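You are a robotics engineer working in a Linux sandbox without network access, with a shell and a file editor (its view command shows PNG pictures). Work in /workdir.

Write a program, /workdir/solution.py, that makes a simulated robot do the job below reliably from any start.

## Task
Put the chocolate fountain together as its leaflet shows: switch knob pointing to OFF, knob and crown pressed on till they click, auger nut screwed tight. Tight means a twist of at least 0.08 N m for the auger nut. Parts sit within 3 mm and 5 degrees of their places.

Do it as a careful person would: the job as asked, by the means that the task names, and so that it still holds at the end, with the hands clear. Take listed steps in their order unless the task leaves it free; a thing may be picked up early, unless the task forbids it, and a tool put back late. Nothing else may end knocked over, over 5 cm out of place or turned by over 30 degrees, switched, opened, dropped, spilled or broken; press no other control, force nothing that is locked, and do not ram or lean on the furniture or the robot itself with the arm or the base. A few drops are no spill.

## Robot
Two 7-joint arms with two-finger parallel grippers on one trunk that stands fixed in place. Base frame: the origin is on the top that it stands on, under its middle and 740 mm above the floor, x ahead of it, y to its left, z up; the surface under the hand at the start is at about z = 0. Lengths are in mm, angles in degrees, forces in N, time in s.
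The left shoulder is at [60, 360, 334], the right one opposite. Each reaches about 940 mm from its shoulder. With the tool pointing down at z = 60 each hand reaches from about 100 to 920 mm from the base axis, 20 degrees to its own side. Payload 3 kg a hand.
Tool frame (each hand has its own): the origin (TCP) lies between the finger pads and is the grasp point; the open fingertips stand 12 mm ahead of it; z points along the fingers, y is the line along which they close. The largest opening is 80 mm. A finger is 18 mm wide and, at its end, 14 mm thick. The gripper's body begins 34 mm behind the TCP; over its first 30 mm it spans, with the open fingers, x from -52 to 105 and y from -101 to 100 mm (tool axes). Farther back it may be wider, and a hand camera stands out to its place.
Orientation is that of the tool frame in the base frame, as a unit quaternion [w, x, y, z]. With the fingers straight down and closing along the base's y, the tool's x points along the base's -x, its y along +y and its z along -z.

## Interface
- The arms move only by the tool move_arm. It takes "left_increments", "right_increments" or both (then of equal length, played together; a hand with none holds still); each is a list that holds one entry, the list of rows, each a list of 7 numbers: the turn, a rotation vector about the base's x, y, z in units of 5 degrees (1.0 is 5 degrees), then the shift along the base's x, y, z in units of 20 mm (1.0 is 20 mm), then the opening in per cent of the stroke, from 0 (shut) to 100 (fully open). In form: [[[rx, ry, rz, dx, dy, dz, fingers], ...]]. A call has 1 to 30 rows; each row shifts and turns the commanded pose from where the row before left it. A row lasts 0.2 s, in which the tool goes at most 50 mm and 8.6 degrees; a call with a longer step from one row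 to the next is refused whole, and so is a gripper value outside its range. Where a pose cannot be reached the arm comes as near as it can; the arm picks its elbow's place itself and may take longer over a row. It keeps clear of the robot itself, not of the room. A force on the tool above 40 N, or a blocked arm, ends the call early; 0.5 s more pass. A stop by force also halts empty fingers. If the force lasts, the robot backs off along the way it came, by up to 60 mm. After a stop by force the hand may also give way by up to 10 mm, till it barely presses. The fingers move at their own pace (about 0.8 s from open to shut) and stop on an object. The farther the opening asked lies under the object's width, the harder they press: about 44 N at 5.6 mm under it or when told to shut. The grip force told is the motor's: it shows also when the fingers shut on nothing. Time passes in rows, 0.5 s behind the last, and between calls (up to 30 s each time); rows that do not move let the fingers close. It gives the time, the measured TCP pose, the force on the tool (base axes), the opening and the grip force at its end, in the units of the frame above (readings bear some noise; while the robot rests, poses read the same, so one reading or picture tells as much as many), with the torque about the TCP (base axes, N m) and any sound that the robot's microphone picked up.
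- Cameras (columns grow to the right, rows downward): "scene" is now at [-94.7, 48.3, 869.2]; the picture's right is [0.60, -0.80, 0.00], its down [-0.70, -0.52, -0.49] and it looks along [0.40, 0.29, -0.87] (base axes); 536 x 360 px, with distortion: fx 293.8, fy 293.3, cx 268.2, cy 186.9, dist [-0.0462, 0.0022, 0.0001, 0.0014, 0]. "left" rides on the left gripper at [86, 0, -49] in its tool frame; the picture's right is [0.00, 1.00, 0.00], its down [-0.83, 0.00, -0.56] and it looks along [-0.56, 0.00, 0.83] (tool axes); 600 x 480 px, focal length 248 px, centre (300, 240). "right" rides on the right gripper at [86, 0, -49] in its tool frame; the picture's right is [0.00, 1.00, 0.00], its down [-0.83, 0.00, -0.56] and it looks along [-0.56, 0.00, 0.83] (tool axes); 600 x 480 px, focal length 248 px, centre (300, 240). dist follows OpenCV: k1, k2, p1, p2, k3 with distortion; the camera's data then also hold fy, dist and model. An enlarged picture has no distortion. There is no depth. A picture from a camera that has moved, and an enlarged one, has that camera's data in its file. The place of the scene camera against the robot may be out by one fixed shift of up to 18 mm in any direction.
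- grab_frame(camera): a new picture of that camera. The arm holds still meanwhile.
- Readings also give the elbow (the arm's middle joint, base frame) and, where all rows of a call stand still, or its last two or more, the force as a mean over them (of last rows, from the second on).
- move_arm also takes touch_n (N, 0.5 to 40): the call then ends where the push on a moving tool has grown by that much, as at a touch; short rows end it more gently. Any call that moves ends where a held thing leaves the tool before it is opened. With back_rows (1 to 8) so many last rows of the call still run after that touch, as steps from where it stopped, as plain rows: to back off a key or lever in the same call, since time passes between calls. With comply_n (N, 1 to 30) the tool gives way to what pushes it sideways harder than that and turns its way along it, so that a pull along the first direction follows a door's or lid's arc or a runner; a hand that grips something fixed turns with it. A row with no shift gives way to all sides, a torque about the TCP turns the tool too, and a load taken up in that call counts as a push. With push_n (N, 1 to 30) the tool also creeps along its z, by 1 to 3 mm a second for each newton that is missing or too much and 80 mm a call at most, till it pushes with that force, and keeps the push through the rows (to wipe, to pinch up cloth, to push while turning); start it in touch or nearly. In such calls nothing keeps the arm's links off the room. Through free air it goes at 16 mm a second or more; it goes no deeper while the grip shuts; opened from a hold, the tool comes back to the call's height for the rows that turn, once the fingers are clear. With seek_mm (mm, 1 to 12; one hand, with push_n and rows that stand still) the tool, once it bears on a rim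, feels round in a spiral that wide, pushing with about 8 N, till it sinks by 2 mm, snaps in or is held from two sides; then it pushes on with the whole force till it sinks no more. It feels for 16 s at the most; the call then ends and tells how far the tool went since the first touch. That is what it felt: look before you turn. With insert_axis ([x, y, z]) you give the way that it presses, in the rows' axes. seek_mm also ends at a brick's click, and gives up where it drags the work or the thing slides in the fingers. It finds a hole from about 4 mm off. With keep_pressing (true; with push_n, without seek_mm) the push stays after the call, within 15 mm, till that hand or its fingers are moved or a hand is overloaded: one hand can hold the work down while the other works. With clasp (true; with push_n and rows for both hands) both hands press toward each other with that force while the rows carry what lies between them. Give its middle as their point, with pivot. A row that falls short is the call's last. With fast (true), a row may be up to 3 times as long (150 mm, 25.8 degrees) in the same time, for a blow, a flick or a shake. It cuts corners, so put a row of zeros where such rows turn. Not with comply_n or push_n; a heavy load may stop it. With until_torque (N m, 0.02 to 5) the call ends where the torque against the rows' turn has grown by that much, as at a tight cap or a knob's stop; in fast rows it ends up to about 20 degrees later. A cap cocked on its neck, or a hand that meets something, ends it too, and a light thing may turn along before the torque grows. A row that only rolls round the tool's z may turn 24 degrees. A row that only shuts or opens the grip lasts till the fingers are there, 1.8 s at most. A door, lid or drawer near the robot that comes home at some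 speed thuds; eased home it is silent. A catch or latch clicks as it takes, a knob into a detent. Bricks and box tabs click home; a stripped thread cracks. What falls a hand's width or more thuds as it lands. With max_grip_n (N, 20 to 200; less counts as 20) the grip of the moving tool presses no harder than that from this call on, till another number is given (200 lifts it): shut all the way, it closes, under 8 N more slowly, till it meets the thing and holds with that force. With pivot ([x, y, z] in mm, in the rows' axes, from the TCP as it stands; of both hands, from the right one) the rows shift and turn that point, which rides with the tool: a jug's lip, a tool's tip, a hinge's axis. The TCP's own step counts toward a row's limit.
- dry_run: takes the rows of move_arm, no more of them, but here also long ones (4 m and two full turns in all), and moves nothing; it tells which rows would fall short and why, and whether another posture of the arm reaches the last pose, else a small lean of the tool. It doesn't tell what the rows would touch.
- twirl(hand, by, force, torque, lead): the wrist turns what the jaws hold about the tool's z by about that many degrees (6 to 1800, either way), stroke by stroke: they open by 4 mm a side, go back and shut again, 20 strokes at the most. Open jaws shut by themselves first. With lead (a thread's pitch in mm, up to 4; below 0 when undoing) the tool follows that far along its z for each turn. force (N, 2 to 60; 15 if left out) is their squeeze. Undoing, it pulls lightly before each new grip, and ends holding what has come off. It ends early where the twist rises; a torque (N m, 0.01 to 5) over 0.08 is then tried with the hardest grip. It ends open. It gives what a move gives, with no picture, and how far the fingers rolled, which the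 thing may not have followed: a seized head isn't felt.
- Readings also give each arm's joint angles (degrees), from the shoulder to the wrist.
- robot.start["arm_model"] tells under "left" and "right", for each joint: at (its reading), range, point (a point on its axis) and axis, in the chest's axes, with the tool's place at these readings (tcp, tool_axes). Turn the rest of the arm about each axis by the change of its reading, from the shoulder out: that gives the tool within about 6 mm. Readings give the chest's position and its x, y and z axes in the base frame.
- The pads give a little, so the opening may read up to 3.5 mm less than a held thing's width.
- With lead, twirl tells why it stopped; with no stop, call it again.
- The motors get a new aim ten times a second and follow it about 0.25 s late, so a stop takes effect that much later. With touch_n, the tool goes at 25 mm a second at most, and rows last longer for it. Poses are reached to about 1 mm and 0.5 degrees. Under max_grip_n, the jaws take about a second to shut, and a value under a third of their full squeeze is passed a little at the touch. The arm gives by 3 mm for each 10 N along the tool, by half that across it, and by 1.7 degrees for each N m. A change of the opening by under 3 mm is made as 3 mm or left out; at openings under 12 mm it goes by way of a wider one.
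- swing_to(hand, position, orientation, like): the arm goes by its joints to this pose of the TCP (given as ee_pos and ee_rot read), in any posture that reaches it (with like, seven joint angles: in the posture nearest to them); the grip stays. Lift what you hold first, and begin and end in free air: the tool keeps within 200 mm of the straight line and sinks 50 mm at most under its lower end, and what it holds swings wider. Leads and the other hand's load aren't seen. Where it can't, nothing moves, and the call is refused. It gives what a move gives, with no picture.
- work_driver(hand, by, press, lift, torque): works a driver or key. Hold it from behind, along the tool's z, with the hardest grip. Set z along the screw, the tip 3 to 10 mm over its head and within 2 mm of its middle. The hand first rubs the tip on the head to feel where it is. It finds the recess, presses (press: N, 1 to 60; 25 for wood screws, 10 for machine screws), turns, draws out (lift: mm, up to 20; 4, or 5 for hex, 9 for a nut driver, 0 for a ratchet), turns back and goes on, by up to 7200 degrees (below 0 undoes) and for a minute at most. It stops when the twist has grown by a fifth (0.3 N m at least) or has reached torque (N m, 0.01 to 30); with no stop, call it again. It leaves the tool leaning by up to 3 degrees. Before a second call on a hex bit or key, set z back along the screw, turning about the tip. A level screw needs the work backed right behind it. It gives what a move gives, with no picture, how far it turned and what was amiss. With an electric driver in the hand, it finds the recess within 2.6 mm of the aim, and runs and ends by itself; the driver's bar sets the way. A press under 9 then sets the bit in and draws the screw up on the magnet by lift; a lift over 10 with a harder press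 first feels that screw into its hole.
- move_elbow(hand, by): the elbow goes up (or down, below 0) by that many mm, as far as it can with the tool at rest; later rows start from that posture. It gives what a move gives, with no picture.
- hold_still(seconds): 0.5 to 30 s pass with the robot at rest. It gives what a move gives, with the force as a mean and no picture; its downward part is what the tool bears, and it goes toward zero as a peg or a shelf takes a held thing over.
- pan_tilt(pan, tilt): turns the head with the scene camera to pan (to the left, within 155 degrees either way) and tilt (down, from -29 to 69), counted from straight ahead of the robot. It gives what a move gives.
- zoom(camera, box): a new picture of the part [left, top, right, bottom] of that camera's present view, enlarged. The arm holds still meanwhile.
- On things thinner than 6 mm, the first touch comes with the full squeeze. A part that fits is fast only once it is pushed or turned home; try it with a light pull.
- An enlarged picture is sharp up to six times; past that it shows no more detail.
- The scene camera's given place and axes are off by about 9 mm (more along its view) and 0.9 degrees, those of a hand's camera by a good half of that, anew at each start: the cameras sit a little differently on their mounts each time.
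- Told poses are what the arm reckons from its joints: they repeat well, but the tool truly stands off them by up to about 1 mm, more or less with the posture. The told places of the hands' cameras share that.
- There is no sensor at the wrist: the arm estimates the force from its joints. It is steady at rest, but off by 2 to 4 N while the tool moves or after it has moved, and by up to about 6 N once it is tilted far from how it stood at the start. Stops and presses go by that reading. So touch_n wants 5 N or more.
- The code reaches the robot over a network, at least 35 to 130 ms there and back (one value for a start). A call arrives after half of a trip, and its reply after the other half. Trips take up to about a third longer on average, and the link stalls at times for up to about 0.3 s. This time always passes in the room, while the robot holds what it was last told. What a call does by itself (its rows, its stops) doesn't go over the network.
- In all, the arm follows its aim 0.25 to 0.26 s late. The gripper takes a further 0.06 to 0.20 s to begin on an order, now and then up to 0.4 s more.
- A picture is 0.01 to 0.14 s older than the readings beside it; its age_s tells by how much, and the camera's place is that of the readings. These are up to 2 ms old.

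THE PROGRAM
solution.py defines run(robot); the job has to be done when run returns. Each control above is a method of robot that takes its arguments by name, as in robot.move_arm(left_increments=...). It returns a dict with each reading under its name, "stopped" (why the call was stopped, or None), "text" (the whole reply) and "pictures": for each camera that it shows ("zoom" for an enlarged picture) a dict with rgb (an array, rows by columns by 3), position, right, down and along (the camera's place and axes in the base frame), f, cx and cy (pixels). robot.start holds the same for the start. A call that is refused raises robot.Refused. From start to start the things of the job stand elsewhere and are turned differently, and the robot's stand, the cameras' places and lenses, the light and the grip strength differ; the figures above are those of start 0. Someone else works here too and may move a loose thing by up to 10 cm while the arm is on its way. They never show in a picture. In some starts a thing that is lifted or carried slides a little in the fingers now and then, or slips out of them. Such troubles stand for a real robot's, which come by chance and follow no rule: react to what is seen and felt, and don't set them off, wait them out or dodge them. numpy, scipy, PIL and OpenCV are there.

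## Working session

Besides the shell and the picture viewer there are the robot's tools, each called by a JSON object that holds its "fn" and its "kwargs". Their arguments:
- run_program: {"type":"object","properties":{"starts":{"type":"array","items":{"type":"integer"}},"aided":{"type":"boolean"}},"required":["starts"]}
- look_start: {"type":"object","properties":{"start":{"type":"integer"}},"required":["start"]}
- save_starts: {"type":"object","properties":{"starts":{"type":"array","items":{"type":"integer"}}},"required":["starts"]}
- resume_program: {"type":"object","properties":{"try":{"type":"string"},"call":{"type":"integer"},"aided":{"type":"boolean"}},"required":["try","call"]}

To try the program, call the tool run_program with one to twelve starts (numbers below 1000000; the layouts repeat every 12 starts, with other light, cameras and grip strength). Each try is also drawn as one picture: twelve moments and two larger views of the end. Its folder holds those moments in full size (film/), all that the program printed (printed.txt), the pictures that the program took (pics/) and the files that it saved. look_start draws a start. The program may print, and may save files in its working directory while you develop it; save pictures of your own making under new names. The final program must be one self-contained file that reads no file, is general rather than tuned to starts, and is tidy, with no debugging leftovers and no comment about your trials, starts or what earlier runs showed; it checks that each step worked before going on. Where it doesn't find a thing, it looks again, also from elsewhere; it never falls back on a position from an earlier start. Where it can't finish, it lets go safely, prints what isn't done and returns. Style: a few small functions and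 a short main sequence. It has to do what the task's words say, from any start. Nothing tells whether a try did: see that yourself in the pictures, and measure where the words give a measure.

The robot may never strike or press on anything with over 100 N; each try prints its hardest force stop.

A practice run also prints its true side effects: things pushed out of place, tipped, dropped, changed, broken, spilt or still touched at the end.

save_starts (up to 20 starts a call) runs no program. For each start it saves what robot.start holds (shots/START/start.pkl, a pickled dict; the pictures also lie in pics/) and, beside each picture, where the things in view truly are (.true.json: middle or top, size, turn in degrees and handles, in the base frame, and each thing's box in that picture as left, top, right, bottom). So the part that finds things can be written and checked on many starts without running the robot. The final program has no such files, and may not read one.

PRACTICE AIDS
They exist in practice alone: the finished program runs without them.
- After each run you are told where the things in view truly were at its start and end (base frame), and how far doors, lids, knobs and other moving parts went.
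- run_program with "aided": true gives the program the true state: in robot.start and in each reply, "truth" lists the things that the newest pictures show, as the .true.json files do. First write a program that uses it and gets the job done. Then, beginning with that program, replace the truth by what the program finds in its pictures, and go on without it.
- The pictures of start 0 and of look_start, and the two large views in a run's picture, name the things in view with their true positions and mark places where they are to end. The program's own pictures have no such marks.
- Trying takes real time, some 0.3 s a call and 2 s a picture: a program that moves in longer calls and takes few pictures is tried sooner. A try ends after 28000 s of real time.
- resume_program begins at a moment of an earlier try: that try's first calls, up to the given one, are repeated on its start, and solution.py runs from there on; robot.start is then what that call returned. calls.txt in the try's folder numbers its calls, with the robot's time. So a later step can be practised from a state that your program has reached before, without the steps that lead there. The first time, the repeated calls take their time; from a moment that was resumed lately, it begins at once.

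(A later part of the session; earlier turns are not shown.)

```bash
cd /workdir && sed -n 310,372p src/5_job.py; cat src/1_geometry.py src/2_parts.py
```

```text
    swept = apply(pose, part.rims) + np.linspace(np.multiply(ways, 0.1), ways, 12)[:, :, None]
    return shift(*ways[gaps_to(cell.others(part), swept).min(2).clip(0, 4).sum(0).argmax()])


def pick(cell, arm, part, grips):
    """Grip a part and lift it free."""
    lift = way_out(cell, part)
    grasp(cell, arm, part, grips, lift)
    del cell.where[part]
    arm.move(*[lift @ arm.aim] * 2, speed=max(40, lift[2, 3] / 2))


def pick_anyhow(cell, arm, part):
    """Pick a part up by the first of its handles that the hand can get at; tells whether there was one."""
    pose = cell.where[part]
    choices = [moving_grips(part)] if tilt_of(pose) < 30 else []
    choices += [rescuing_grips(part, pose, handle) for handle in part.handles]
    choices += [level_grips(part, pose)] if part in (KNOB, CROWN, NUT) else []
    for grips in choices:
        with suppress(OutOfReach):
            pick(cell, arm, part, grips)
            break
    if arm.part and tilt_of(pose) > 30:
        with suppress(Stuck):
            check_hold(arm)
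    return arm.part is part


def swings(arm):
    """The ways that the held part may have swung round: about the pads, and flat onto a wall between them."""
    walls = [handle for handle in arm.part.handles if handle.radius and abs(handle.width - arm.gap) < 8]
    helds = inv(walls[0].holds([0], [0])) if walls else [arm.held]
    helds = [turn(y=angle) @ held for held in helds for angle in range(-180, 180, 20)]
    return [held for held in helds if apply(held, arm.part.rims)[:, 2].min() > -PALM - 15]


def check_hold(arm):
    """Measure how the part sits in the fingers."""
    def measured(held, ranges):
        return fit([view], part, view.tool @ held, ranges, [2, 1, 2, 1, 3], {}, inv(held))

    part = arm.part
    view = look(arm, part, arm.pose @ arm.held, 8)
    near, far = (measured(arm.held, ranges) for ranges in SLIDES)
    pose, share = far if far[1] > near[1] + 0.04 else near
    if share < 0.66:
        view = look(arm)
        pose, share = max((measured(held, [8, 5, 10, 18, 14, 10]) for held in swings(arm)),
                          key=lambda found: found[1] * min(40, len(view.outline(part, found[0], part.edges, {})[0])))
    if share < 0.66:
        raise Stuck(f'the {part.name} is not to be seen in the fingers')
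    arm.held = inv(view.tool) @ pose


def release(cell, arm):
    """Open the fingers and draw them up."""
    part, arm.part = arm.part, None
    cell.where[part] = arm.pose @ arm.held
    arm.fingers(min(80, arm.gap + 13))
    arm.move(approach(part, arm.aim @ arm.held, inv(arm.held))[0], speed=50)


def free_spots(cell, arm, part):
"""Assemble the chocolate fountain in the order of its leaflet.

Every part is found with the hand cameras by fitting its outline to pictures, gripped from above,
measured again in the hand, fed onto its seat with a force limit, and checked there by eye.
The left arm builds. A part that it cannot grip fit for mounting, as after a fall, is first stood on a free spot,
if need be by way of the right hand.
Lengths are in mm and angles in degrees; poses are 4 x 4 matrices in the base frame.
"""
from contextlib import suppress
from copy import copy
from dataclasses import dataclass
from functools import cached_property
from itertools import product

import cv2
import numpy as np
from numpy.linalg import inv, norm
from scipy.optimize import least_squares
from scipy.sparse.csgraph import dijkstra
from scipy.spatial.transform import Rotation


class Stuck(Exception):
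    """A step did not work out."""


class OutOfReach(Stuck):
    """The arm cannot get there in any of the ways offered."""


# ---------------------------------------------------------------- poses

def shift(x=0., y=0., z=0.):
    pose = np.eye(4)
    pose[:3, 3] = x, y, z
    return pose


def turn(x=0., y=0., z=0.):
    pose = np.eye(4)
    pose[:3, :3] = Rotation.from_rotvec([x, y, z], degrees=True).as_matrix()
    return pose


def nudges(steps):
    """Poses for rows of (shift x, y, z, turn x, y, z)."""
    steps = np.asarray(steps, float)
    poses = np.zeros(steps.shape[:-1] + (4, 4)) + np.eye(4)
    poses[..., :3, :3] = Rotation.from_rotvec(steps[..., 3:], degrees=True).as_matrix()
    poses[..., :3, 3] = steps[..., :3]
    return poses


def apply(poses, points):
    return points @ np.swapaxes(poses[..., :3, :3], -1, -2) + poses[..., None, :3, 3]


def difference(start, end):
    """The shift and the rotation vector, in base axes, that lead from one pose to another."""
    spin = Rotation.from_matrix(end[..., :3, :3] @ np.swapaxes(start[..., :3, :3], -1, -2))
    return end[..., :3, 3] - start[..., :3, 3], spin.as_rotvec(degrees=True)


def yaw_of(pose):
    return np.degrees(np.arctan2(pose[1, 0], pose[0, 0]))


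def tilt_of(pose):
    return np.degrees(np.arccos(np.clip(pose[2, 2], -1, 1)))


def upright(pose, z):
    """The same place and turn, standing straight at this height."""
    return shift(*pose[:2, 3], z) @ turn(z=yaw_of(pose))


def pointing_down(heading=0., lean=0.):
    """The tool's turn with its camera facing `heading` and the fingers swung that way by `lean`."""
    return turn(z=heading) @ turn(y=-lean) @ turn(y=180)


# ---------------------------------------------------------------- the parts
# A part's frame has its origin in the middle of its underside, with z up.

def polar(radius, angle):
    return radius * np.cos(np.radians(angle)), radius * np.sin(np.radians(angle))


def curve(points):
    """An edge along these points. An edge is a function of the eye's place: points and tangents."""
    points = np.array(points, float)
    tangents = np.diff(points, axis=0)
    return lambda eye: ((points[1:] + points[:-1]) / 2, tangents / norm(tangents, axis=1, keepdims=True))


def line(start, end, count=8):
    return curve(np.linspace(start, end, count + 1))


def circle(radius, z, at=(0, 0)):
    count = int(12 + 1.5 * radius)
    x, y = polar(radius / np.cos(np.pi / count), np.linspace(0, 360, count + 1))
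    return curve(np.c_[x + at[0], y + at[1], np.full_like(x, z)])


def square(half, z):
    corners = [(half, half, z), (-half, half, z), (-half, -half, z), (half, -half, z)]
    return [line(corners[k - 1], corners[k], 5) for k in range(4)]


def skyline(radius, z):
    """The far half of a circle: the outline of a rounded top."""
    def edge(eye):
        points, tangents = circle(radius, z)(eye)
        far = points[:, :2] @ eye[:2] < 0
        return points[far], tangents[far]
    return edge


def flanks(radius, low, high, at=(0, 0)):
    """The two outlines of an upright cylinder."""
    def edge(eye):
        away = eye[:2] - at
        half = np.arccos(min(1., radius / norm(away)))
        angles = np.degrees(np.arctan2(away[1], away[0]) + np.array([-half, half]))
        heights = np.linspace(low, high, int(3 + (high - low) / 2.5) if half > 0.9 else 0)
        points = np.array([[*np.add(at, polar(radius, a)), z] for a in angles for z in heights]).reshape(-1, 3)
        return points, np.tile([0., 0., 1.], (len(points), 1))
    return edge


def solid(low, high, outer, inner=0., at=(0, 0)):
    """An upright tube; a pair of radii (at the foot, at the top) makes it conical."""
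    return [*at, low, high, *np.broadcast_to(outer, 2), *np.broadcast_to(inner, 2)]


@dataclass
class Handle:
    """A place to grip from any side: across an upright axis or, at a radius from it, across a canted wall."""
    z: float
    width: float
    radius: float = 0
    cant: float = 0
    at: tuple = (0, 0)
    under: float = 0        # how far round from the part's top the hand has to come

    def holds(self, headings, leans):
        """The tool's poses, in the part's frame, with the fingers on it."""
        return np.array([shift(*self.at) @ turn(z=heading) @ shift(0, self.radius, self.z) @ turn(x=self.cant)
                         @ pointing_down(0, lean) @ turn(z=roll) @ shift(z=-3)
                         for heading, lean, roll in product(headings, leans, (0, 180) if self.radius else (0,))
                         if abs(lean) >= self.under])


@dataclass(eq=False)
class Part:
    name: str
    radius: float
    height: float
    edges: list             # what is fitted to pictures
    solids: list            # what hides edges and is in the hand's way
    skin: tuple = ()        # radius and height of a ring on it, and its tint there against the table's
    rough: list = ()        # further edges that show from afar
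    marks: list = ()        # edges that tell how it is turned
    period: float = 0       # it fits again after this turn; 0 if it fits at any turn
    grip_z: float = 0       # height of the TCP when it is gripped
    width: float = 0        # its width there
    lean: float = 19        # how far the hand may lean when it mounts it
    handles: list = ()      # where it can be gripped once it has fallen
    steady: float = 0       # from this tilt it still rights itself
    onto: 'Part' = None     # what it is fed onto
    seat: tuple = ()        # its place in the base's frame
    travel: float = 0       # how far above its seat it is still free
    snug: float = 0         # how much of that way it has to be pressed or screwed

    @property
    def size(self):
        return max(self.radius, self.height / 2)

    @cached_property
    def tubes(self):
        """Its solids as straight tubes, a cone in steps: x, y, bottom, top, outer and inner radius."""
        tubes = []
        for x, y, low, high, *radii in self.solids:
            levels = np.linspace([low, *radii[::2]], [high, *radii[1::2]], 2 + int(abs(radii[0] - radii[1]) / 8))
            tubes += [[x, y, a[0], b[0], max(a[1], b[1]), min(a[2], b[2])] for a, b in zip(levels, levels[1:])]
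        return np.float32(tubes).T

    @cached_property
    def rims(self):
        """Points round the foot and the top of each of its solids."""
        return np.array([(x + dx, y + dy, z) for x, y, low, high, *radii in self.solids
                         for z, radius in zip((low, high), radii)
                         for dx, dy in zip(*polar(radius, np.arange(0, 360, 30)))])

    def distances(self, pose, points):
        """How far these points are from each of its tubes."""
        x, y, z = np.moveaxis(np.float32(apply(inv(pose), points)), -1, 0)[..., None]
        at_x, at_y, low, high, outer, inner = self.tubes
        radius = np.hypot(x - at_x, y - at_y)
        return np.hypot(radius - radius.clip(inner, outer), z - z.clip(low, high))


def resting(part, pose):
    """This pose, raised or lowered till the part touches the table."""
    return shift(z=-apply(pose, part.rims)[:, 2].min()) @ pose


def gaps_to(scene, points):
    """How far each of these points is from the parts of a scene."""
    return np.min([part.distances(pose, points).min(-1) for part, pose in scene.items()], 0)


def tier(name, bore, skirt, height, seat_z):
    collar, inside = bore + 3.3, np.sqrt(bore ** 2 - 9 ** 2)
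    handles = [Handle(height - 2, 2 * collar), Handle(8.5, skirt - inside, (skirt + inside) / 2),
               Handle(4.5, 4, skirt - 7.5, -130)]        # the collar, from the bore to the rim, and the skirt's wall
    return Part(name, skirt, height,
                [circle(bore, height), skyline(bore + 2.9, height - 0.1), skyline(bore, height - 13.35),
                 circle(skirt, 0), flanks(collar, height - 8, height - 1.5)],
                [solid(height - 13.3, height - 0.3, collar, bore),
                 solid(0, height - 10, (skirt, collar), (skirt - 3, bore + 1))],
                (0.77 * skirt, 7, -0.45, 0.39, 0.26), grip_z=height + 3.5, width=2 * collar, handles=handles, steady=30,
                onto=TOWER, seat=(0, 0, seat_z), travel=201 - seat_z)


PINS = [polar(36, angle) for angle in (60, 180, 300)]
FLIGHT = np.array([(*polar(12.1, 30 * k), 16.7 + 1.45 * k) for k in range(61)])     # the corners of the auger's screw

BASE = Part('base', 75, 80,
            [circle(50, 52), flanks(15.9, 54, 63), circle(15.9, 52), skyline(15.85, 64)],
            [solid(0, 52, (75, 64)), solid(52, 64, 16), solid(0, 26, 44, at=(88, 0))],
            (58, 50, -0.07, 0.88, 0.42),
            marks=[line((75, side * 44, 26), (115, side * 41, 26)) for side in (-1, 1)]
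            + [line((130, -25, 26), (130, 25, 26))], period=360, grip_z=67, width=32, seat=(0, 0, 0))
DRIVE = Part('drive', 3, 16, square(1.95, 16) + square(3, 14.2), [solid(0, 14, 2.9)], seat=(0, 0, 64))
SHAFT = Part('switch shaft', 3, 11, [circle(2.25, 11), flanks(3, 3, 9.5)], [solid(0, 11, (3, 2.2))], seat=(102, 0, 26))
KNOB = Part('switch knob', 14, 17,
            [skyline(13.15, 16.2), circle(13.7, 0), flanks(13.85, 1, 10)], [solid(0, 16, (13.7, 13))],
            (10, 17, -0.5, 0.08, -0.02),
            marks=[line((-2.1, side * 4.1, 17.5), (12.3, 0, 17.5), 16) for side in (-1, 1)]
            + [line((-2.1, -4, 17.5), (-2.1, 4, 17.5))], period=360,
            grip_z=17, width=28, lean=31, handles=[Handle(9, 28)], steady=35,
            onto=SHAFT, seat=(102, 0, 26), travel=12, snug=2)
BASIN = Part('basin', 80, 44,
             [circle(16.45, 12), circle(47.1, 3), flanks(20, 4, 10)],
             [solid(0, 12, 20, 16.4), solid(0, 3, 47, 16.4), solid(2, 34, (48, 80), (46, 77.5)),
              solid(34, 44, 80, 77.5)] + [solid(3, 14, (3, 2), at=pin) for pin in PINS],
             rough=[circle(78, 44)],
             marks=[edge for pin in PINS for edge in (circle(2.05, 14, pin), flanks(3, 4, 12, pin))], period=120,
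             grip_z=16.5, width=40, lean=8, handles=[Handle(13.5, 40), Handle(37, 3, 79)], steady=20,
             onto=BASE, seat=(0, 0, 52), travel=29)
STAND = Part('drying stand', 28, 24, [circle(27, 12), circle(28, 0)], [solid(0, 12, 28), solid(12, 24, 3)],
             (22, 12, 0.19, 0.29, 0.42))
AUGER = Part('auger', 12, 134,
             [flanks(5, 107, 124), circle(4.3, 125), circle(2, 134), flanks(3, 126, 132), flanks(9.5, 1, 13),
              circle(9.5, 0)],
             [solid(0, 16, 9.5), solid(18, 86, 10.5), solid(16, 124.5, 5), solid(125, 134, (3, 2))],
             marks=[curve(FLIGHT), curve(FLIGHT[:49] - [0, 0, 1.5]), line(FLIGHT[60], (5.5, 0, 104), 16)]
             + [line(FLIGHT[k], FLIGHT[k + 1], 8) for k in range(48, 60)], period=90,
             grip_z=121, width=10, handles=[Handle(116, 10), Handle(55, 24), Handle(8, 19)], steady=3,
             onto=DRIVE, seat=(0, 0, 66), travel=15)
TOWER = Part('tower', 42.5, 130,
             [circle(13.35, 130), skyline(15.5, 129.8), flanks(16, 104, 128), flanks(19.5, 80, 100), flanks(23, 56, 76),
              flanks(26.5, 24, 52)],
             [solid(102, 130, 16, 13.5), solid(78, 102, 19.5, 13.5), solid(54, 78, 23, 13.5),
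              solid(20, 54, 26.5, 13.5)] + [solid(0, 12, 6.5, 3.4, pin) for pin in PINS],
             rough=[circle(16, 130), circle(19, 102), circle(22.5, 78), circle(26, 54)],
             marks=[edge for pin in PINS for edge in (circle(3.35, 12, pin), circle(6.4, 11.7, pin))], period=120,
             grip_z=118, width=32, steady=12,
             handles=[Handle(116, 32), Handle(66, 46), Handle(40, 53)] + [Handle(6, 13, at=pin) for pin in PINS],
             onto=BASIN, seat=(0, 0, 55), travel=146)
LARGE = tier('large tier', 23.45, 60, 26, 95)
MEDIUM = tier('medium tier', 19.95, 49, 25, 122)
SMALL = tier('small tier', 16.45, 38, 24, 147)
CROWN = Part('crown', 20.5, 18,
             [circle(17.45, 18), circle(5.9, 13.5), flanks(20.5, 13, 17), skyline(20.4, 17.8), circle(19.5, 0.3)],
             [solid(0, 17.8, (19.5, 20.3), 17.5), solid(8, 11, 18, 13.5), solid(8, 13.5, 8.7, 5.9)],
             (19, 18, -0.35, 0.25, 0.13), grip_z=17, width=41, handles=[Handle(10, 41)], steady=35,
             onto=TOWER, seat=(0, 0, 176), travel=25, snug=2)
NUT = Part('auger nut', 12, 23,
           [skyline(11.25, 22.6), flanks(11.85, 14, 21), circle(11.8, 12.5), flanks(8, 1, 8), circle(8, 0)],
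           [solid(0, 12, 8), solid(12.5, 22.4, (11.8, 11))],
           (6, 23, 0.67, 0.12, 0.08), grip_z=24, width=24, lean=0, steady=18,
           handles=[Handle(-2, 16, under=120), Handle(17, 24)],
           onto=AUGER, seat=(0, 0, 191), travel=10, snug=6)
FIXED = [BASE, DRIVE, SHAFT]
TIERS = [LARGE, MEDIUM, SMALL]
STEPS = [KNOB, BASIN, AUGER, TOWER, *TIERS, CROWN, NUT]
```

```bash
cd /workdir && cat src/3_arm.py
```

```text
# ---------------------------------------------------------------- an arm

HAND = np.array([[0, y, z, r] for y in (-80, -40, 0, 40, 80) for z, r in ((-56, 23), (-85, 29))]      # as balls
                + [[x, side * y, z, r] for side in (-1, 1) for x, y, z, r in
                   ((0, 88, -47, 14), (-34, 14, -66, 22), (92, 10, -56, 18), (0, 65, -125, 26))]
                + [[58, 0, -78, 12], [0, 0, -130, 46], [0, 0, -180, 48], [0, 0, -235, 48]], float)
EASY = 0, 0, 0, 140, 0, 40, 0       # a plain posture, with the elbow up
PALM = 34.                  # how far the palm lies behind the TCP
PEDESTAL = (97, 102), (135, 87), (300, 64)       # height and radius of what the hand must avoid at an arm's foot
LEAFLETS = 488., 54.        # the leaflets' stands: x of their foot, and their slope
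BRINK = 340.                # beyond this x the hand has little room between the fountain and the leaflets
NEIGHBOUR = 15., 140.       # the next job's things lie right of this y and are up to this high


def finger_balls(opening):
    return [[0, side * (opening / 2 + y), z, r] for side in (-1, 1) for y, z, r in ((8, 3, 10), (13, -20, 12))]


class Arm:
    """One arm: its readings, its kinematics, and its simple moves."""

    def __init__(self, robot, side):
        self.robot, self.side = robot, side
        model, chest = robot.start['arm_model'][side], np.array(robot.start['chest position'])
        self.zero, self.limits = np.array(model['at']), np.array(model['range'])
        self.points, self.axes = np.array(model['point']) + chest, np.array(model['axis'])
        self.tool = shift(*model['tcp'] + chest)
        self.tool[:3, :3] = Rotation.from_matrix(np.transpose(model['tool_axes'])).as_matrix()
        self.clicked = False
        self.read(robot.start)
        self.aim, self.opening = self.pose, 80.
        self.mount = inv(self.pose) @ camera_pose(robot.start['pictures'][side])
        self.correction = np.eye(4)     # from the camera's told pose to its true one
        self.part, self.held = None, None       # what the hand holds, and its pose in the tool frame

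    def read(self, reply):
        w, x, y, z = reply[self.side + '_ee_rot']
        self.pose = shift(*reply[self.side + '_ee_pos'])
        self.pose[:3, :3] = Rotation.from_quat([x, y, z, w]).as_matrix()
        self.joints = np.array(reply[self.side + '_joint angles'])
        self.force = np.array(reply[self.side + '_wrist_force'])
        self.gap = reply[self.side + '_finger_gap']
        self.clicked |= any(sound in (reply.get('heard') or '') for sound in ('snap', 'click'))
        return reply

    def links(self, postures):
        """For each posture: the tool's pose, and a point on each joint's axis and its direction."""
        link = np.tile(np.eye(4), (len(postures), 1, 1))
        points, axes = [], []
        for point, axis, angles in zip(self.points, self.axes, (postures - self.zero).T):
            points.append(apply(link, point[None])[:, 0])
            axes.append(link[:, :3, :3] @ axis)
            link = link @ shift(*point) @ nudges(np.outer(angles, [0, 0, 0, *axis])) @ shift(*-point)
        return link @ self.tool, np.stack(points, 1), np.stack(axes, 1)

    def guess(self, poses):
        """The plain posture with the first joint turned toward each pose and the last one rolled to it."""
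        postures = np.tile(np.array(EASY, float), (len(poses), 1))
        now, wanted = ((pose[:, :2, 3] - self.points[0, :2]) @ [1, 1j] for pose in (self.links(postures)[0], poses))
        postures[:, 0] += np.angle(wanted / now, deg=True) * self.axes[0, 2]
        roll = yaw_of((inv(self.links(postures)[0]) @ poses).transpose(1, 2, 0))
        postures[:, 6] += roll * np.sign(self.axes[6] @ self.tool[:3, 2])
        middle = self.limits.mean(1)
        return (postures - middle + 180) % 360 + middle - 180

    def solve(self, poses, postures, rounds=35):
        """Inverse kinematics from these starting postures; also tells which of them arrived."""
        low, high = self.limits[:, 0] + 3, self.limits[:, 1] - 3
        for _ in range(rounds):
            tools, points, axes = self.links(postures)
            offset, spin = difference(tools, poses)
            error = np.c_[offset / 200, np.radians(spin)]
            slopes = np.concatenate([np.cross(axes, tools[:, None, :3, 3] - points) / 200, axes], 2)
            for _ in range(2):
                stiffness = slopes.transpose(0, 2, 1) @ slopes + 1e-3 * np.eye(6)
                step = np.degrees(slopes @ np.linalg.solve(stiffness, error[..., None]))[..., 0]
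                slopes[np.where(step < 0, postures <= low, postures >= high)] = 0
            step *= 25 / np.maximum(25, np.abs(step).max(1, keepdims=True))
            postures = np.clip(postures + step, low, high)
        return postures, norm(error, axis=1) < 2e-3

    def balls(self, postures, ignore=()):
        """The arm as balls (x, y, z, radius): its fixed end, and its wrist, hand, fingers and load."""
        tools, points, axes = self.links(postures)
        shoulder, elbow, wrist = points[:, 0], points[:, 3], points[:, 5]
        forearm = axes[:, 4] * np.sign(np.sum(axes[:, 4] * (elbow - wrist), 1, keepdims=True))
        upper = [(shoulder, 60), (shoulder - [0, 0, 70], 60)]
        upper += [(shoulder + side * 72 * axes[:, 1], 60) for side in (-1, 1)]
        upper += [(shoulder + share * (elbow - shoulder), 66) for share in (0.35, 0.7)]
        upper += [(elbow + side * 50 * axes[:, 3], 60) for side in (-1, 1)]
        lower = [(wrist + along * forearm, 58) for along in (0, 90, 180, 270)]
        lower += [(wrist + side * 60 * axes[:, 5], 48) for side in (-1, 1)]
        carried = finger_balls(self.opening)
        if self.part and self.part not in ignore:
            size = min(self.part.radius, self.part.height / 2)
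            rim = [(*polar(self.part.radius - size, a), z) for a in range(0, 360, 45)
                   for z in np.linspace(size, self.part.height - size, 3)]
            carried += [[*point, size] for point in apply(self.held, np.unique(np.round(rim), axis=0))]
        hand = np.r_[HAND, carried]

        def stack(balls):
            return np.stack([np.c_[centre, np.full(len(centre), radius)] for centre, radius in balls], 1)
        on_tool = np.dstack([apply(tools, hand[:, :3]), np.tile(hand[:, 3], (len(tools), 1))])
        return stack(upper), np.concatenate([stack(lower), on_tool], 1)

    def rows(self, path, speed=0):
        """The rows that lead through these poses; without a speed, one long row for each."""
        rows = []
        for start, end, speed in zip([self.aim, *path], path, np.broadcast_to(speed, len(path))):
            offset, spin = difference(start, end)
            count = int(np.ceil(max(1, 5 * norm(offset) / speed, norm(spin) / min(8.4, speed / 8)))) if speed else 1
            rows += [[*(spin / count / 5).tolist(), *(offset / count / 20).tolist(), self.opening / 0.8]] * count
        return rows

    def move(self, *path, speed=120., **options):
        """Go straight from pose to pose; returns the last reply."""
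        rows = self.rows(path, speed)
        for first in range(0, len(rows), 30):
            reply = self.read(self.robot.move_arm(**{self.side + '_increments': [rows[first:first + 30]]}, **options))
            if reply['stopped']:
                self.aim = self.pose
                if self.part and 'left the tool' in reply['stopped']:
                    part, self.part = self.part, None
                    raise Stuck(f'the {part.name} slipped out of the fingers')
                return reply
        lag = np.concatenate(difference(np.eye(4), inv(path[-1]) @ self.pose))
        self.aim = path[-1] @ nudges(lag * 0.4 * (norm(self.force) < 6))      # in free air, learn from the readings
        return reply

    def can_move(self, *path):
        try:
            return 'short' not in self.robot.dry_run(**{self.side + '_increments': [self.rows(path)]})['text']
        except self.robot.Refused:
            return False

    def fingers(self, opening, **options):
        self.opening = float(opening)
        return self.move(self.aim, **options)


# ---------------------------------------------------------------- planning

def ball_gaps(these, those):
    """For each posture, the least distance between two sets of balls."""
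    distances = norm(these[:, :, None, :3] - those[:, None, :, :3], axis=3)
    return (distances - these[:, :, None, 3] - those[:, None, :, 3]).min((1, 2))


def off_leaflets(points):
    """How far these points lie in front of the leaflets."""
    foot, slope = LEAFLETS[0], np.radians(LEAFLETS[1])
    return np.maximum((foot - points[..., 0]) * np.sin(slope) + points[..., 2] * np.cos(slope), points[..., 2] - 280)


def clearance(cell, arm, postures, ignore=()):
    """For each posture, how far the arm and its load stay from each other thing, and how high above the table."""
    upper, lower = arm.balls(postures, ignore)
    x, y, z, radius = np.moveaxis(lower, 2, 0)
    gaps = [off_leaflets(lower), np.maximum(y - NEIGHBOUR[0], z - NEIGHBOUR[1]),
            np.where(np.arange(z.shape[1]) < len(HAND) + 6, z - 4, np.inf)]      # fingers and load may touch the table
    posts = [(0, 0, 900, 60)] + [(*each.points[0, :2], *step) for each in (cell.left, cell.right) for step in PEDESTAL]
    gaps += [np.hypot(np.maximum(np.hypot(x - px, y - py) - size, 0), np.maximum(z - top, 0))
             for px, py, top, size in posts]
    gaps += [part.distances(pose, lower[..., :3]).min(2) for part, pose in cell.where.items() if part not in ignore]
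    other = cell.left if arm is cell.right else cell.right
    own = [ball_gaps(lower[:, 4:], upper[:, :4]),
           ball_gaps(np.concatenate([upper, lower], 1), np.concatenate(other.balls(other.joints[None], ignore), 1))]
    return np.r_[(np.array(gaps) - radius).min(2), own].T, (z - radius).min(1)


def plan(cell, arm, options, ignore=(), bias=0.):
    """Rank options, each a chain of tool poses that the arm is to pass.

    Returns (cost, index of the option, posture at its first pose) for those that are possible, best first.
    """
    if not len(options):
        return []
    options = np.array(options)
    which, cost = np.arange(len(options)), np.zeros(len(options)) + bias
    postures = arm.guess(options[:, -1])
    for step in reversed(range(options.shape[1])):
        postures, arrived = arm.solve(options[which, step], postures, 25)
        gap = np.concatenate([clearance(cell, arm, some, ignore)[0].min(1)
                              for some in np.array_split(postures, len(postures) // 150 + 1)])
        slack = np.minimum(postures - arm.limits[:, 0], arm.limits[:, 1] - postures).min(1)
        cost += [3, 15, 6] @ np.maximum(0, [30 - gap, 10 - gap, 10 - slack]) / options.shape[1]
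        good = arrived & (gap > 2) & np.isfinite(cost) & (np.abs(postures[:, [2, 4]]) < [30, 70]).all(1)
        postures, cost, which = postures[good], cost[good], which[good]
        if not good.any():
            return []
    cost += 0.15 * np.abs(postures - arm.joints).max(1) + np.abs(postures[:, [2, 4]]) @ [0.5, 0.2]
    return [(cost[i], which[i], postures[i]) for i in np.argsort(cost)]


def least_costs(cell, arm, groups, ignore=(), bias=0.):
    """For each of these equally large groups of chains, the cost of its best chain."""
    costs = np.full(len(groups), np.inf)
    for cost, index, _ in plan(cell, arm, [chain for group in groups for chain in group], ignore, bias)[::-1]:
        costs[index // len(groups[0])] = cost
    return costs


def risk_meter(cell, arm, ends):
    """A function that rates postures on a way between these ends: best clear of things, and with a load low."""
    def risks(postures):
        gaps, lowest = clearance(cell, arm, postures)
        tools = arm.links(postures)[0]
        possible = (gaps > least).all(1) & (lowest > 5) & (tools[:, 2, 2] < flattest)
        closeness = np.maximum(0, 1 - gaps.min(1, keepdims=True) / [45, 30]) ** 2 @ [3, 15]
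        if arm.part:
            exposure = np.abs(lowest - 35) / 150 + np.maximum(0, tools[:, 0, 3] - BRINK) / 50
        else:
            exposure = 0.4 * np.maximum(0, 1 - lowest / 150)
        return np.where(possible, 0.1 + closeness + exposure, np.inf)

    least = np.minimum(8, clearance(cell, arm, ends)[0].min(0) - 1.5)
    flattest = max(-0.45, *arm.links(ends)[0][:, 2, 2] + 0.15)
    return risks


def stations(cell, arm, ends):
    """Random postures about the straight way between these ends."""
    postures = ends[0] + cell.rng.uniform(0, 1, (130, 1)).round(1) * (ends[1] - ends[0])
    tools = arm.links(postures)[0]
    tools[:, :3, 3] += cell.rng.uniform([-90, -90, 0], [120, 90, 250], (130, 3)) * cell.rng.uniform(0.2, 1.2, (130, 1))
    tools[:45, 2, 3] = arm.links(ends)[0][:, 2, 3].min()
    postures = arm.solve(tools, postures, 6)[0]
    postures[:, 3] = np.minimum(postures[:, 3], max(165, *ends[:, 3]))
    return postures


def route(cell, arm, goal):
    """Postures that lead to `goal` at the least risk, or None: a lazy roadmap search."""
    ends = np.array([arm.joints, goal])
    risks, nodes = risk_meter(cell, arm, ends), np.r_[ends, stations(cell, arm, ends)]
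    places, risk = arm.links(nodes)[0][:, :3, 3], risks(nodes)
    turning = np.abs(nodes[:, None] - nodes).max(2) + 20
    spans = norm(places[:, None] - places, axis=2) + 1
    costs = turning + spans * ((risk[:, None] + risk) / 2 + spans / 250)       # guesses, till a leg has been checked
    costs[0, 1], known = turning[0, 1], set()
    while len(known) < 600:
        lengths, before = dijkstra(costs, indices=0, return_predecessors=True)
        if np.isinf(lengths[1]):
            break
        path = [1]
        while path[0]:
            path.insert(0, before[path[0]])
        legs = list(zip(path, path[1:]))
        if known.issuperset(legs):
            step = max(6.5, sum(turning[leg] for leg in legs) / 22)
            return np.concatenate([np.linspace(nodes[a], nodes[b], int((turning[a, b] - 20) / step) + 2)[1:]
                                   for a, b in legs])
        for a, b in set(legs) - known:
            postures = np.linspace(nodes[a], nodes[b], 12 + int(turning[a, b] / 5 + spans[a, b] / 25))
            length = norm(np.diff(arm.links(postures)[0][:, :3, 3], axis=0), axis=1).sum() + 1
            costs[a, b] = turning[a, b] + length * risks(postures).mean()
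        known.update(legs)
    return None


def reach(cell, arm, options, ignore=(), bias=0.):
    """Go by a clear way to the first pose of the best of these chains (see plan); returns which chain it is."""
    for _, index, posture in (plan(cell, arm, options, ignore, bias) * 3)[:8]:
        way, chain = route(cell, arm, posture), options[index]
        if way is not None and arm.can_move(*(path := arm.links(way)[0][:-1]), *chain):
            speeds = np.clip(6 * clearance(cell, arm, np.r_[way, way[-1:]])[0].min(1), 100, 240)
            if arm.move(*path, chain[0], chain[0], speed=speeds)['stopped']:
                raise Stuck(f'the {arm.side} arm was stopped on its way')
            return index
    raise OutOfReach(f'the {arm.side} arm cannot reach the place')
```

```bash
cd /workdir && cat src/4_vision.py
```

```text
# ---------------------------------------------------------------- seeing

def camera_pose(picture):
    pose = shift(*picture['position'])
    pose[:3, :3] = Rotation.from_matrix(np.c_[picture['right'], picture['down'], picture['along']]).as_matrix()
    return pose


def sample(image, pixels, how=cv2.INTER_LINEAR):
    pixels = pixels.astype(np.float32)
    return np.concatenate([cv2.remap(image, block[..., 0], block[..., 1], how)
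                           for block in np.array_split(pixels, len(pixels) // 30000 + 1)])


class View:
    """A picture of a hand camera, with the hand's pose and the picture's edges and tints."""

    def __init__(self, arm, picture):
        self.told = camera_pose(picture)
        self.camera, self.tool, self.gap = self.told @ arm.correction, self.told @ inv(arm.mount), arm.gap
        self.focal, self.centre = picture['f'], np.array([picture['cx'], picture['cy']]) - 0.5
        self.image = cv2.GaussianBlur(np.sqrt(picture['rgb'].astype(np.float32) * 255), (0, 0), 0.8)
        dx, dy = (cv2.Sobel(self.image, -1, *order) / 8 for order in ((1, 0), (0, 1)))
        self.noise = np.sqrt(np.median((dx * dx + dy * dy).sum(2)))
        weak, strong = 13 + 32 * self.noise, 16 + 48 * self.noise
        thin = cv2.Canny(np.int16(28 * dx), np.int16(28 * dy), weak, strong, L2gradient=True)
        across = np.arctan2(2 * (dx * dy).sum(2), (dx * dx - dy * dy).sum(2))
        self.distances = np.array([cv2.distanceTransform(np.uint8(thin * np.cos(across - angle) < 190), cv2.DIST_L2, 3)
                                   for angle in np.arange(12) * np.pi / 6])       # to the next edge of each direction
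        tints = np.log(self.image + 1) @ np.float32([[2 / 3, 2, 1], [2 / 3, -2, 1], [2 / 3, 0, -2]])
        self.tints = tints - np.median(tints[:len(tints) // 2], (0, 1))            # lighter, redder, yellower

    def project(self, points):
        local = apply(inv(self.camera), points)
        return self.centre + self.focal * local[..., :2] / np.maximum(local[..., 2:], 1)

    def normals(self, points, tangents):
        along = self.project(points + 0.1 * tangents) - self.project(points)
        return along[..., ::-1] * [1, -1] / (norm(along, axis=-1, keepdims=True) + 1e-9)

    def inside(self, pixels):
        return np.all((pixels > 4) & (pixels < np.array(self.image.shape[1::-1]) - 5), -1)

    def behind_hand(self, rays):
        x, y, z = np.moveaxis(apply(inv(self.tool), rays), -1, 0)
        x, y = np.abs(x), np.abs(y) - self.gap / 2
        return ((x < 11) & (y > -1) & (y < 16) & (z < 13.5) | (x < 13) & (y > 3) & (y < 29) & (z < -5)
                | (x < 25) & (z < -32)).any(-1)

    def outline(self, part, pose, edges, scene):
        """The points and tangents of these edges that the camera can see, in the part's frame."""
        eye = self.camera[:3, 3]
        points, tangents = map(np.concatenate, zip(*(edge((inv(pose) @ self.camera)[:3, 3]) for edge in edges)))
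        placed = apply(pose, points)
        rays = placed[:, None] + np.geomspace(0.003, 0.9, 150)[:, None] * (eye - placed)[:, None]
        hidden = self.behind_hand(rays) | ~self.inside(self.project(placed))
        for other, other_pose in {**scene, part: pose}.items():
            x, y, z = np.moveaxis(apply(inv(other_pose), rays), 2, 0)
            grow = -0.3 if other is part else 0.3
            for at_x, at_y, low, high, out0, out1, in0, in1 in other.solids:
                radius, share = np.hypot(x - at_x, y - at_y), (z - low) / (high - low)
                hidden |= ((z > low + 0.2) & (z < high - 0.2) & (radius < out0 + share * (out1 - out0) + grow)
                           & (radius > (in0 + share * (in1 - in0) - grow if in0 else -1))).any(1)
        return points[~hidden], tangents[~hidden]

    def near(self, poses, points, tangents, tolerance):
        """For each pose and each point of an outline, whether an edge runs along it within about so many pixels."""
        poses = np.float32(inv(self.camera) @ poses)[:, :3]
        x, y, z = np.moveaxis(poses @ np.float32(np.c_[points, np.ones(len(points))].T), 1, 0)
        u, v, w = np.moveaxis(poses[..., :3] @ np.float32(tangents.T), 1, 0)
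        direction = np.rint(np.arctan2(v * z - y * w, u * z - x * w) * np.float32(12 / np.pi) + 6).astype(int) % 12
        column, row = (np.rint(middle + self.focal * side / np.maximum(z, 1)).astype(int).clip(0, size - 1)
                       for side, middle, size in zip((x, y), self.centre.tolist(), self.image.shape[1::-1]))
        return 1 / (1 + (self.distances[direction, row, column] / tolerance) ** 2)

    def off_tint(self, spots, radius, z, *tint):
        """For each spot, how far the colours on a ring around it are from this tint."""
        pixels = self.project(spots[:, None] + np.c_[*polar(radius, np.arange(0, 360, 30)), np.full(12, z)])
        return np.where(self.inside(pixels), norm((sample(self.tints, pixels) - tint) * [0.35, 1.2, 1.2], axis=2), 1)

    def gauge(self, pose, points, tangents, reach):
        """Find the strongest edge across each point of an outline; returns how far off them it lies, by its pose."""
        placed = apply(pose, points)
        pixels, normals = self.project(placed), self.normals(placed, tangents @ pose[:3, :3].T)
        unit = max(1, 0.2 * self.focal / norm(placed - self.camera[:3, 3], axis=1).mean())      # a pixel, or 0.2 mm
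        steps = np.arange(-reach * unit - 1, reach * unit + 1.1, 0.5)
        profile = sample(self.image, pixels[:, None] + steps[:, None] * normals[:, None], cv2.INTER_CUBIC)
        slope = norm(profile[:, 2:] - profile[:, :-2], axis=2)
        peaks = np.where((slope[:, 1:-1] >= slope[:, :-2]) & (slope[:, 1:-1] >= slope[:, 2:]), slope[:, 1:-1], 0)
        best, each = (peaks * (1 - 0.5 * np.abs(steps[2:-2]) / reach / unit)).argmax(1), np.arange(len(points))
        before, peak, after = (slope[each, best + k] for k in range(3))
        offset = steps[2:-2][best] + np.clip(0.25 * (before - after) / (before - 2 * peak + after - 1e-6), -0.5, 0.5)
        seen = peaks[each, best] > 0.8 + 2 * self.noise
        return lambda pose: np.where(
            seen, (np.sum((self.project(apply(pose, points)) - pixels) * normals, 1) - offset) / unit, 9)


def look(arm, part=None, pose=None, margin=0.):
    """Take a picture: the whole view, or enlarged to the part's edges with a margin in mm."""
    if part is None:
        return View(arm, arm.robot.grab_frame(camera=arm.side)['pictures'][arm.side])
    lens = arm.robot.start['pictures'][arm.side]
    size = np.array(lens['rgb'].shape[1::-1]) / 2
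    relative = inv(arm.pose @ arm.mount @ arm.correction) @ pose
    local = apply(relative, np.concatenate([edge(inv(relative)[:3, 3])[0] for edge in [*part.edges, *part.marks]]))
    local[:, 2] = np.maximum(local[:, 2], 10)
    low, high = ((size + lens['f'] * (local[:, :2] + side * margin) / local[:, 2:]).clip(0, 2 * size)
                 for side in (-1, 1))
    low, high = low.min(0), high.max(0)
    half = size * np.clip(((high - low) / size).max() / 2, 1 / 6, 1)
    middle = np.clip((low + high) / 2, half, 2 * size - half)
    box = np.r_[middle - half, middle + half].round().astype(int).tolist()
    return View(arm, arm.robot.zoom(camera=arm.side, box=box)['pictures']['zoom'])


def outlines(views, part, pose, edges, scene):
    """The views that show some of these edges, each with the points and tangents that it shows."""
    shown = [(view, *view.outline(part, pose, edges, scene)) for view in views]
    return [each for each in shown if len(each[1]) >= 8]


def search(views, part, pose, edges, ranges, scene, pivot=np.eye(4)):
    """Coarse-to-fine search within these ranges (shifts and turns at the pivot): the best pose and its score."""
    def moved(steps):
        return pose @ pivot @ nudges(steps * ranges) @ inv(pivot)

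    def slopes_in(view, points, tangents):
        placed = apply(pose, points)
        motion = view.project(apply(moved(np.eye(6) / 100), points)) - view.project(placed)
        return np.sum(100 * motion * view.normals(placed, tangents @ pose[:3, :3].T), 2)

    shown = [(view, *(values[::len(values) * len(views) // 200 + 1] for values in outline))
             for view, *outline in outlines(views, part, pose, edges, scene)]
    if not shown:
        return pose, -1.
    slopes, rng = np.hstack([slopes_in(*each) for each in shown]), np.random.default_rng(0)
    stiffness, count = slopes @ slopes.T / slopes.shape[1], 20 * 2 ** np.count_nonzero(ranges)
    steps = rng.uniform(-1, 1, (4 * count, 1, 6)) * rng.uniform(0, 1, (4 * count, 1, 1)) ** 0.4
    tolerances = np.geomspace(1.5 + np.trace(stiffness) ** 0.5 / 12, 1.5, 7)
    for survivors, tolerance in zip((160, 80, 40, 20, 10, 5, 1), tolerances):
        poses = moved(steps.reshape(-1, 6))
        scores = np.hstack([view.near(poses, *outline, tolerance) for view, *outline in shown]).mean(1)
        scores = scores.reshape(steps.shape[:2]) - 0.02 * ((steps * np.sign(ranges)) ** 2).sum(2)
        best = np.argsort(-scores.max(1))[:survivors]
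        parents = steps[best, scores[best].argmax(1)]
        spread = inv(stiffness / (0.6 * tolerance) ** 2 + 12 * np.eye(6))
        steps = rng.multivariate_normal(np.zeros(6), spread, (len(best), 2 * count // len(best) + 1))
        steps[:, 0] = 0
        steps = np.clip(parents[:, None] + steps, -1.3, 1.3)
    return moved(parents[0]), scores.max()


def adjust(views, part, pose, edges, leeway, scene, pivot=np.eye(4)):
    """Least-squares fit of a pose to the pictures' edges; also tells what share of the outline lies on them.

    The leeway tells how far each shift and turn at the pivot may plausibly go.
    """
    def moved(values):
        return pose @ pivot @ nudges(values * leeway) @ inv(pivot)

    def misfits(values):
        return np.concatenate([gauge(moved(values)) for gauge in gauges])

    values = np.zeros(6)
    for reach in (4, 2.5):
        now = moved(values)
        gauges = [view.gauge(now, *outline, reach) for view, *outline in outlines(views, part, now, edges, scene)]
        if not gauges:
            return pose, 0.
        values = least_squares(lambda v: np.r_[misfits(v), v], values, loss='cauchy', f_scale=reach / 3).x
    return moved(values), np.mean(1 / (1 + (misfits(values) / 1.5) ** 4))


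def fit(views, part, pose, ranges, leeway, scene, pivot=np.eye(4)):
    """Where the part is in these views, within these ranges of `pose`; the last range is for its own turn."""
    slight = 0 < ranges[5] < 10
    edges = [*part.edges, *part.marks] if slight else part.edges
    pose = search(views, part, pose, [*edges, *part.rough], [*ranges[:5], ranges[5] * slight], scene, pivot)[0]
    pose, share = adjust(views, part, pose, edges, [*leeway[:5], 0], scene, pivot)
    if part.marks and ranges[5]:
        span = min(ranges[5], 30)
        pose = max((search(views, part, pose @ turn(z=angle), part.marks, [0, 0, 0, 0, 0, span], scene)
                    for angle in range(span - ranges[5], ranges[5], 2 * span)), key=lambda found: found[1])[0]
        pose, share = adjust(views, part, pose, [*part.edges, *part.marks], [*leeway[:5], 3], scene, pivot)
    return pose, share


def doubt(part, pose, scene):
    """How unlikely a pose is, as the part would float there or be sunk in the table or in other things."""
    middle = shift(z=part.height / 2)
    core = apply(pose @ middle, 0.9 * apply(inv(middle), part.rims))
    gaps, height = gaps_to(scene, core), min(apply(pose, part.rims)[:, 2].min(), off_leaflets(core).min() + 8)
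    sunk, afloat, buried = -height - 3, min(height, gaps.min(), 20) - 10, np.mean(gaps == 0) - 0.15
    return np.maximum(0, [sunk / 50, afloat / 50, buried]).sum() + tilt_of(pose) / 3000


def any_way_up(views, part, point, scene):
    """The pose of a part that lies about this point, however it is turned, and how well it fits there."""
    def refine(pose, ranges):
        pose = fit(views, part, pose, ranges, [2] * 5, scene, middle)[0]
        edges = [*part.edges, *part.rough, *(part.marks if ranges[5] else ())]
        counts = [len(view.outline(part, pose, edges, scene)[0]) for view in views]
        shares = [adjust([view], part, pose, edges, [1] * 6, scene, middle)[1] for view in views]
        return np.dot(counts, shares) / max(sum(counts), 40) - doubt(part, pose, scene), pose

    middle, reach = shift(z=part.height / 2), 8 + 0.6 * part.size
    found = []
    for tilt, count in (0, 1), (40, 6), (90, 10), (140, 6), (180, 1):
        for heading in np.arange(count) * 360 / count:
            pose = shift(*point) @ turn(z=heading) @ turn(y=tilt) @ inv(middle)
            pose = search(views, part, pose, [*part.edges, *part.rough], [reach] * 3 + [25, 25, 0], {}, middle)[0]
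            found.append(refine(pose, [reach / 4] * 3 + [8, 8, 0]))
    found = [refine(pose, [2, 2, 2, 2, 2, 180]) for _, pose in sorted(found, key=lambda each: each[0])[-4:]]
    return max(found, key=lambda each: each[0])[::-1]


def scan(views, part, spots):
    """How much each spot looks like the part standing there, in each view."""
    scores = np.zeros((len(views), len(spots)))
    for view, score in zip(views, scores):
        eye = view.camera[:3, 3]
        penalty = np.median(view.off_tint(spots, *part.skin), 1) if part.skin else np.zeros(len(spots))
        likely = penalty < 0.3
        if likely.any():
            away = (eye - spots[likely])[:, :2]
            poses = nudges(np.c_[spots[likely], 0 * away, np.degrees(np.arctan2(away[:, 1], away[:, 0]))])
            typical = shift(eye[0] + 60, eye[1] + 60, spots[0, 2]) @ turn(z=225)
            points, tangents = view.outline(part, typical, [*part.edges, *part.rough], {})
            some = np.linspace(0, len(points) - 1, 70).round().astype(int)
            score[likely] = view.near(poses, points[some], tangents[some], 2.2).mean(1) - penalty[likely]
    return scores
```

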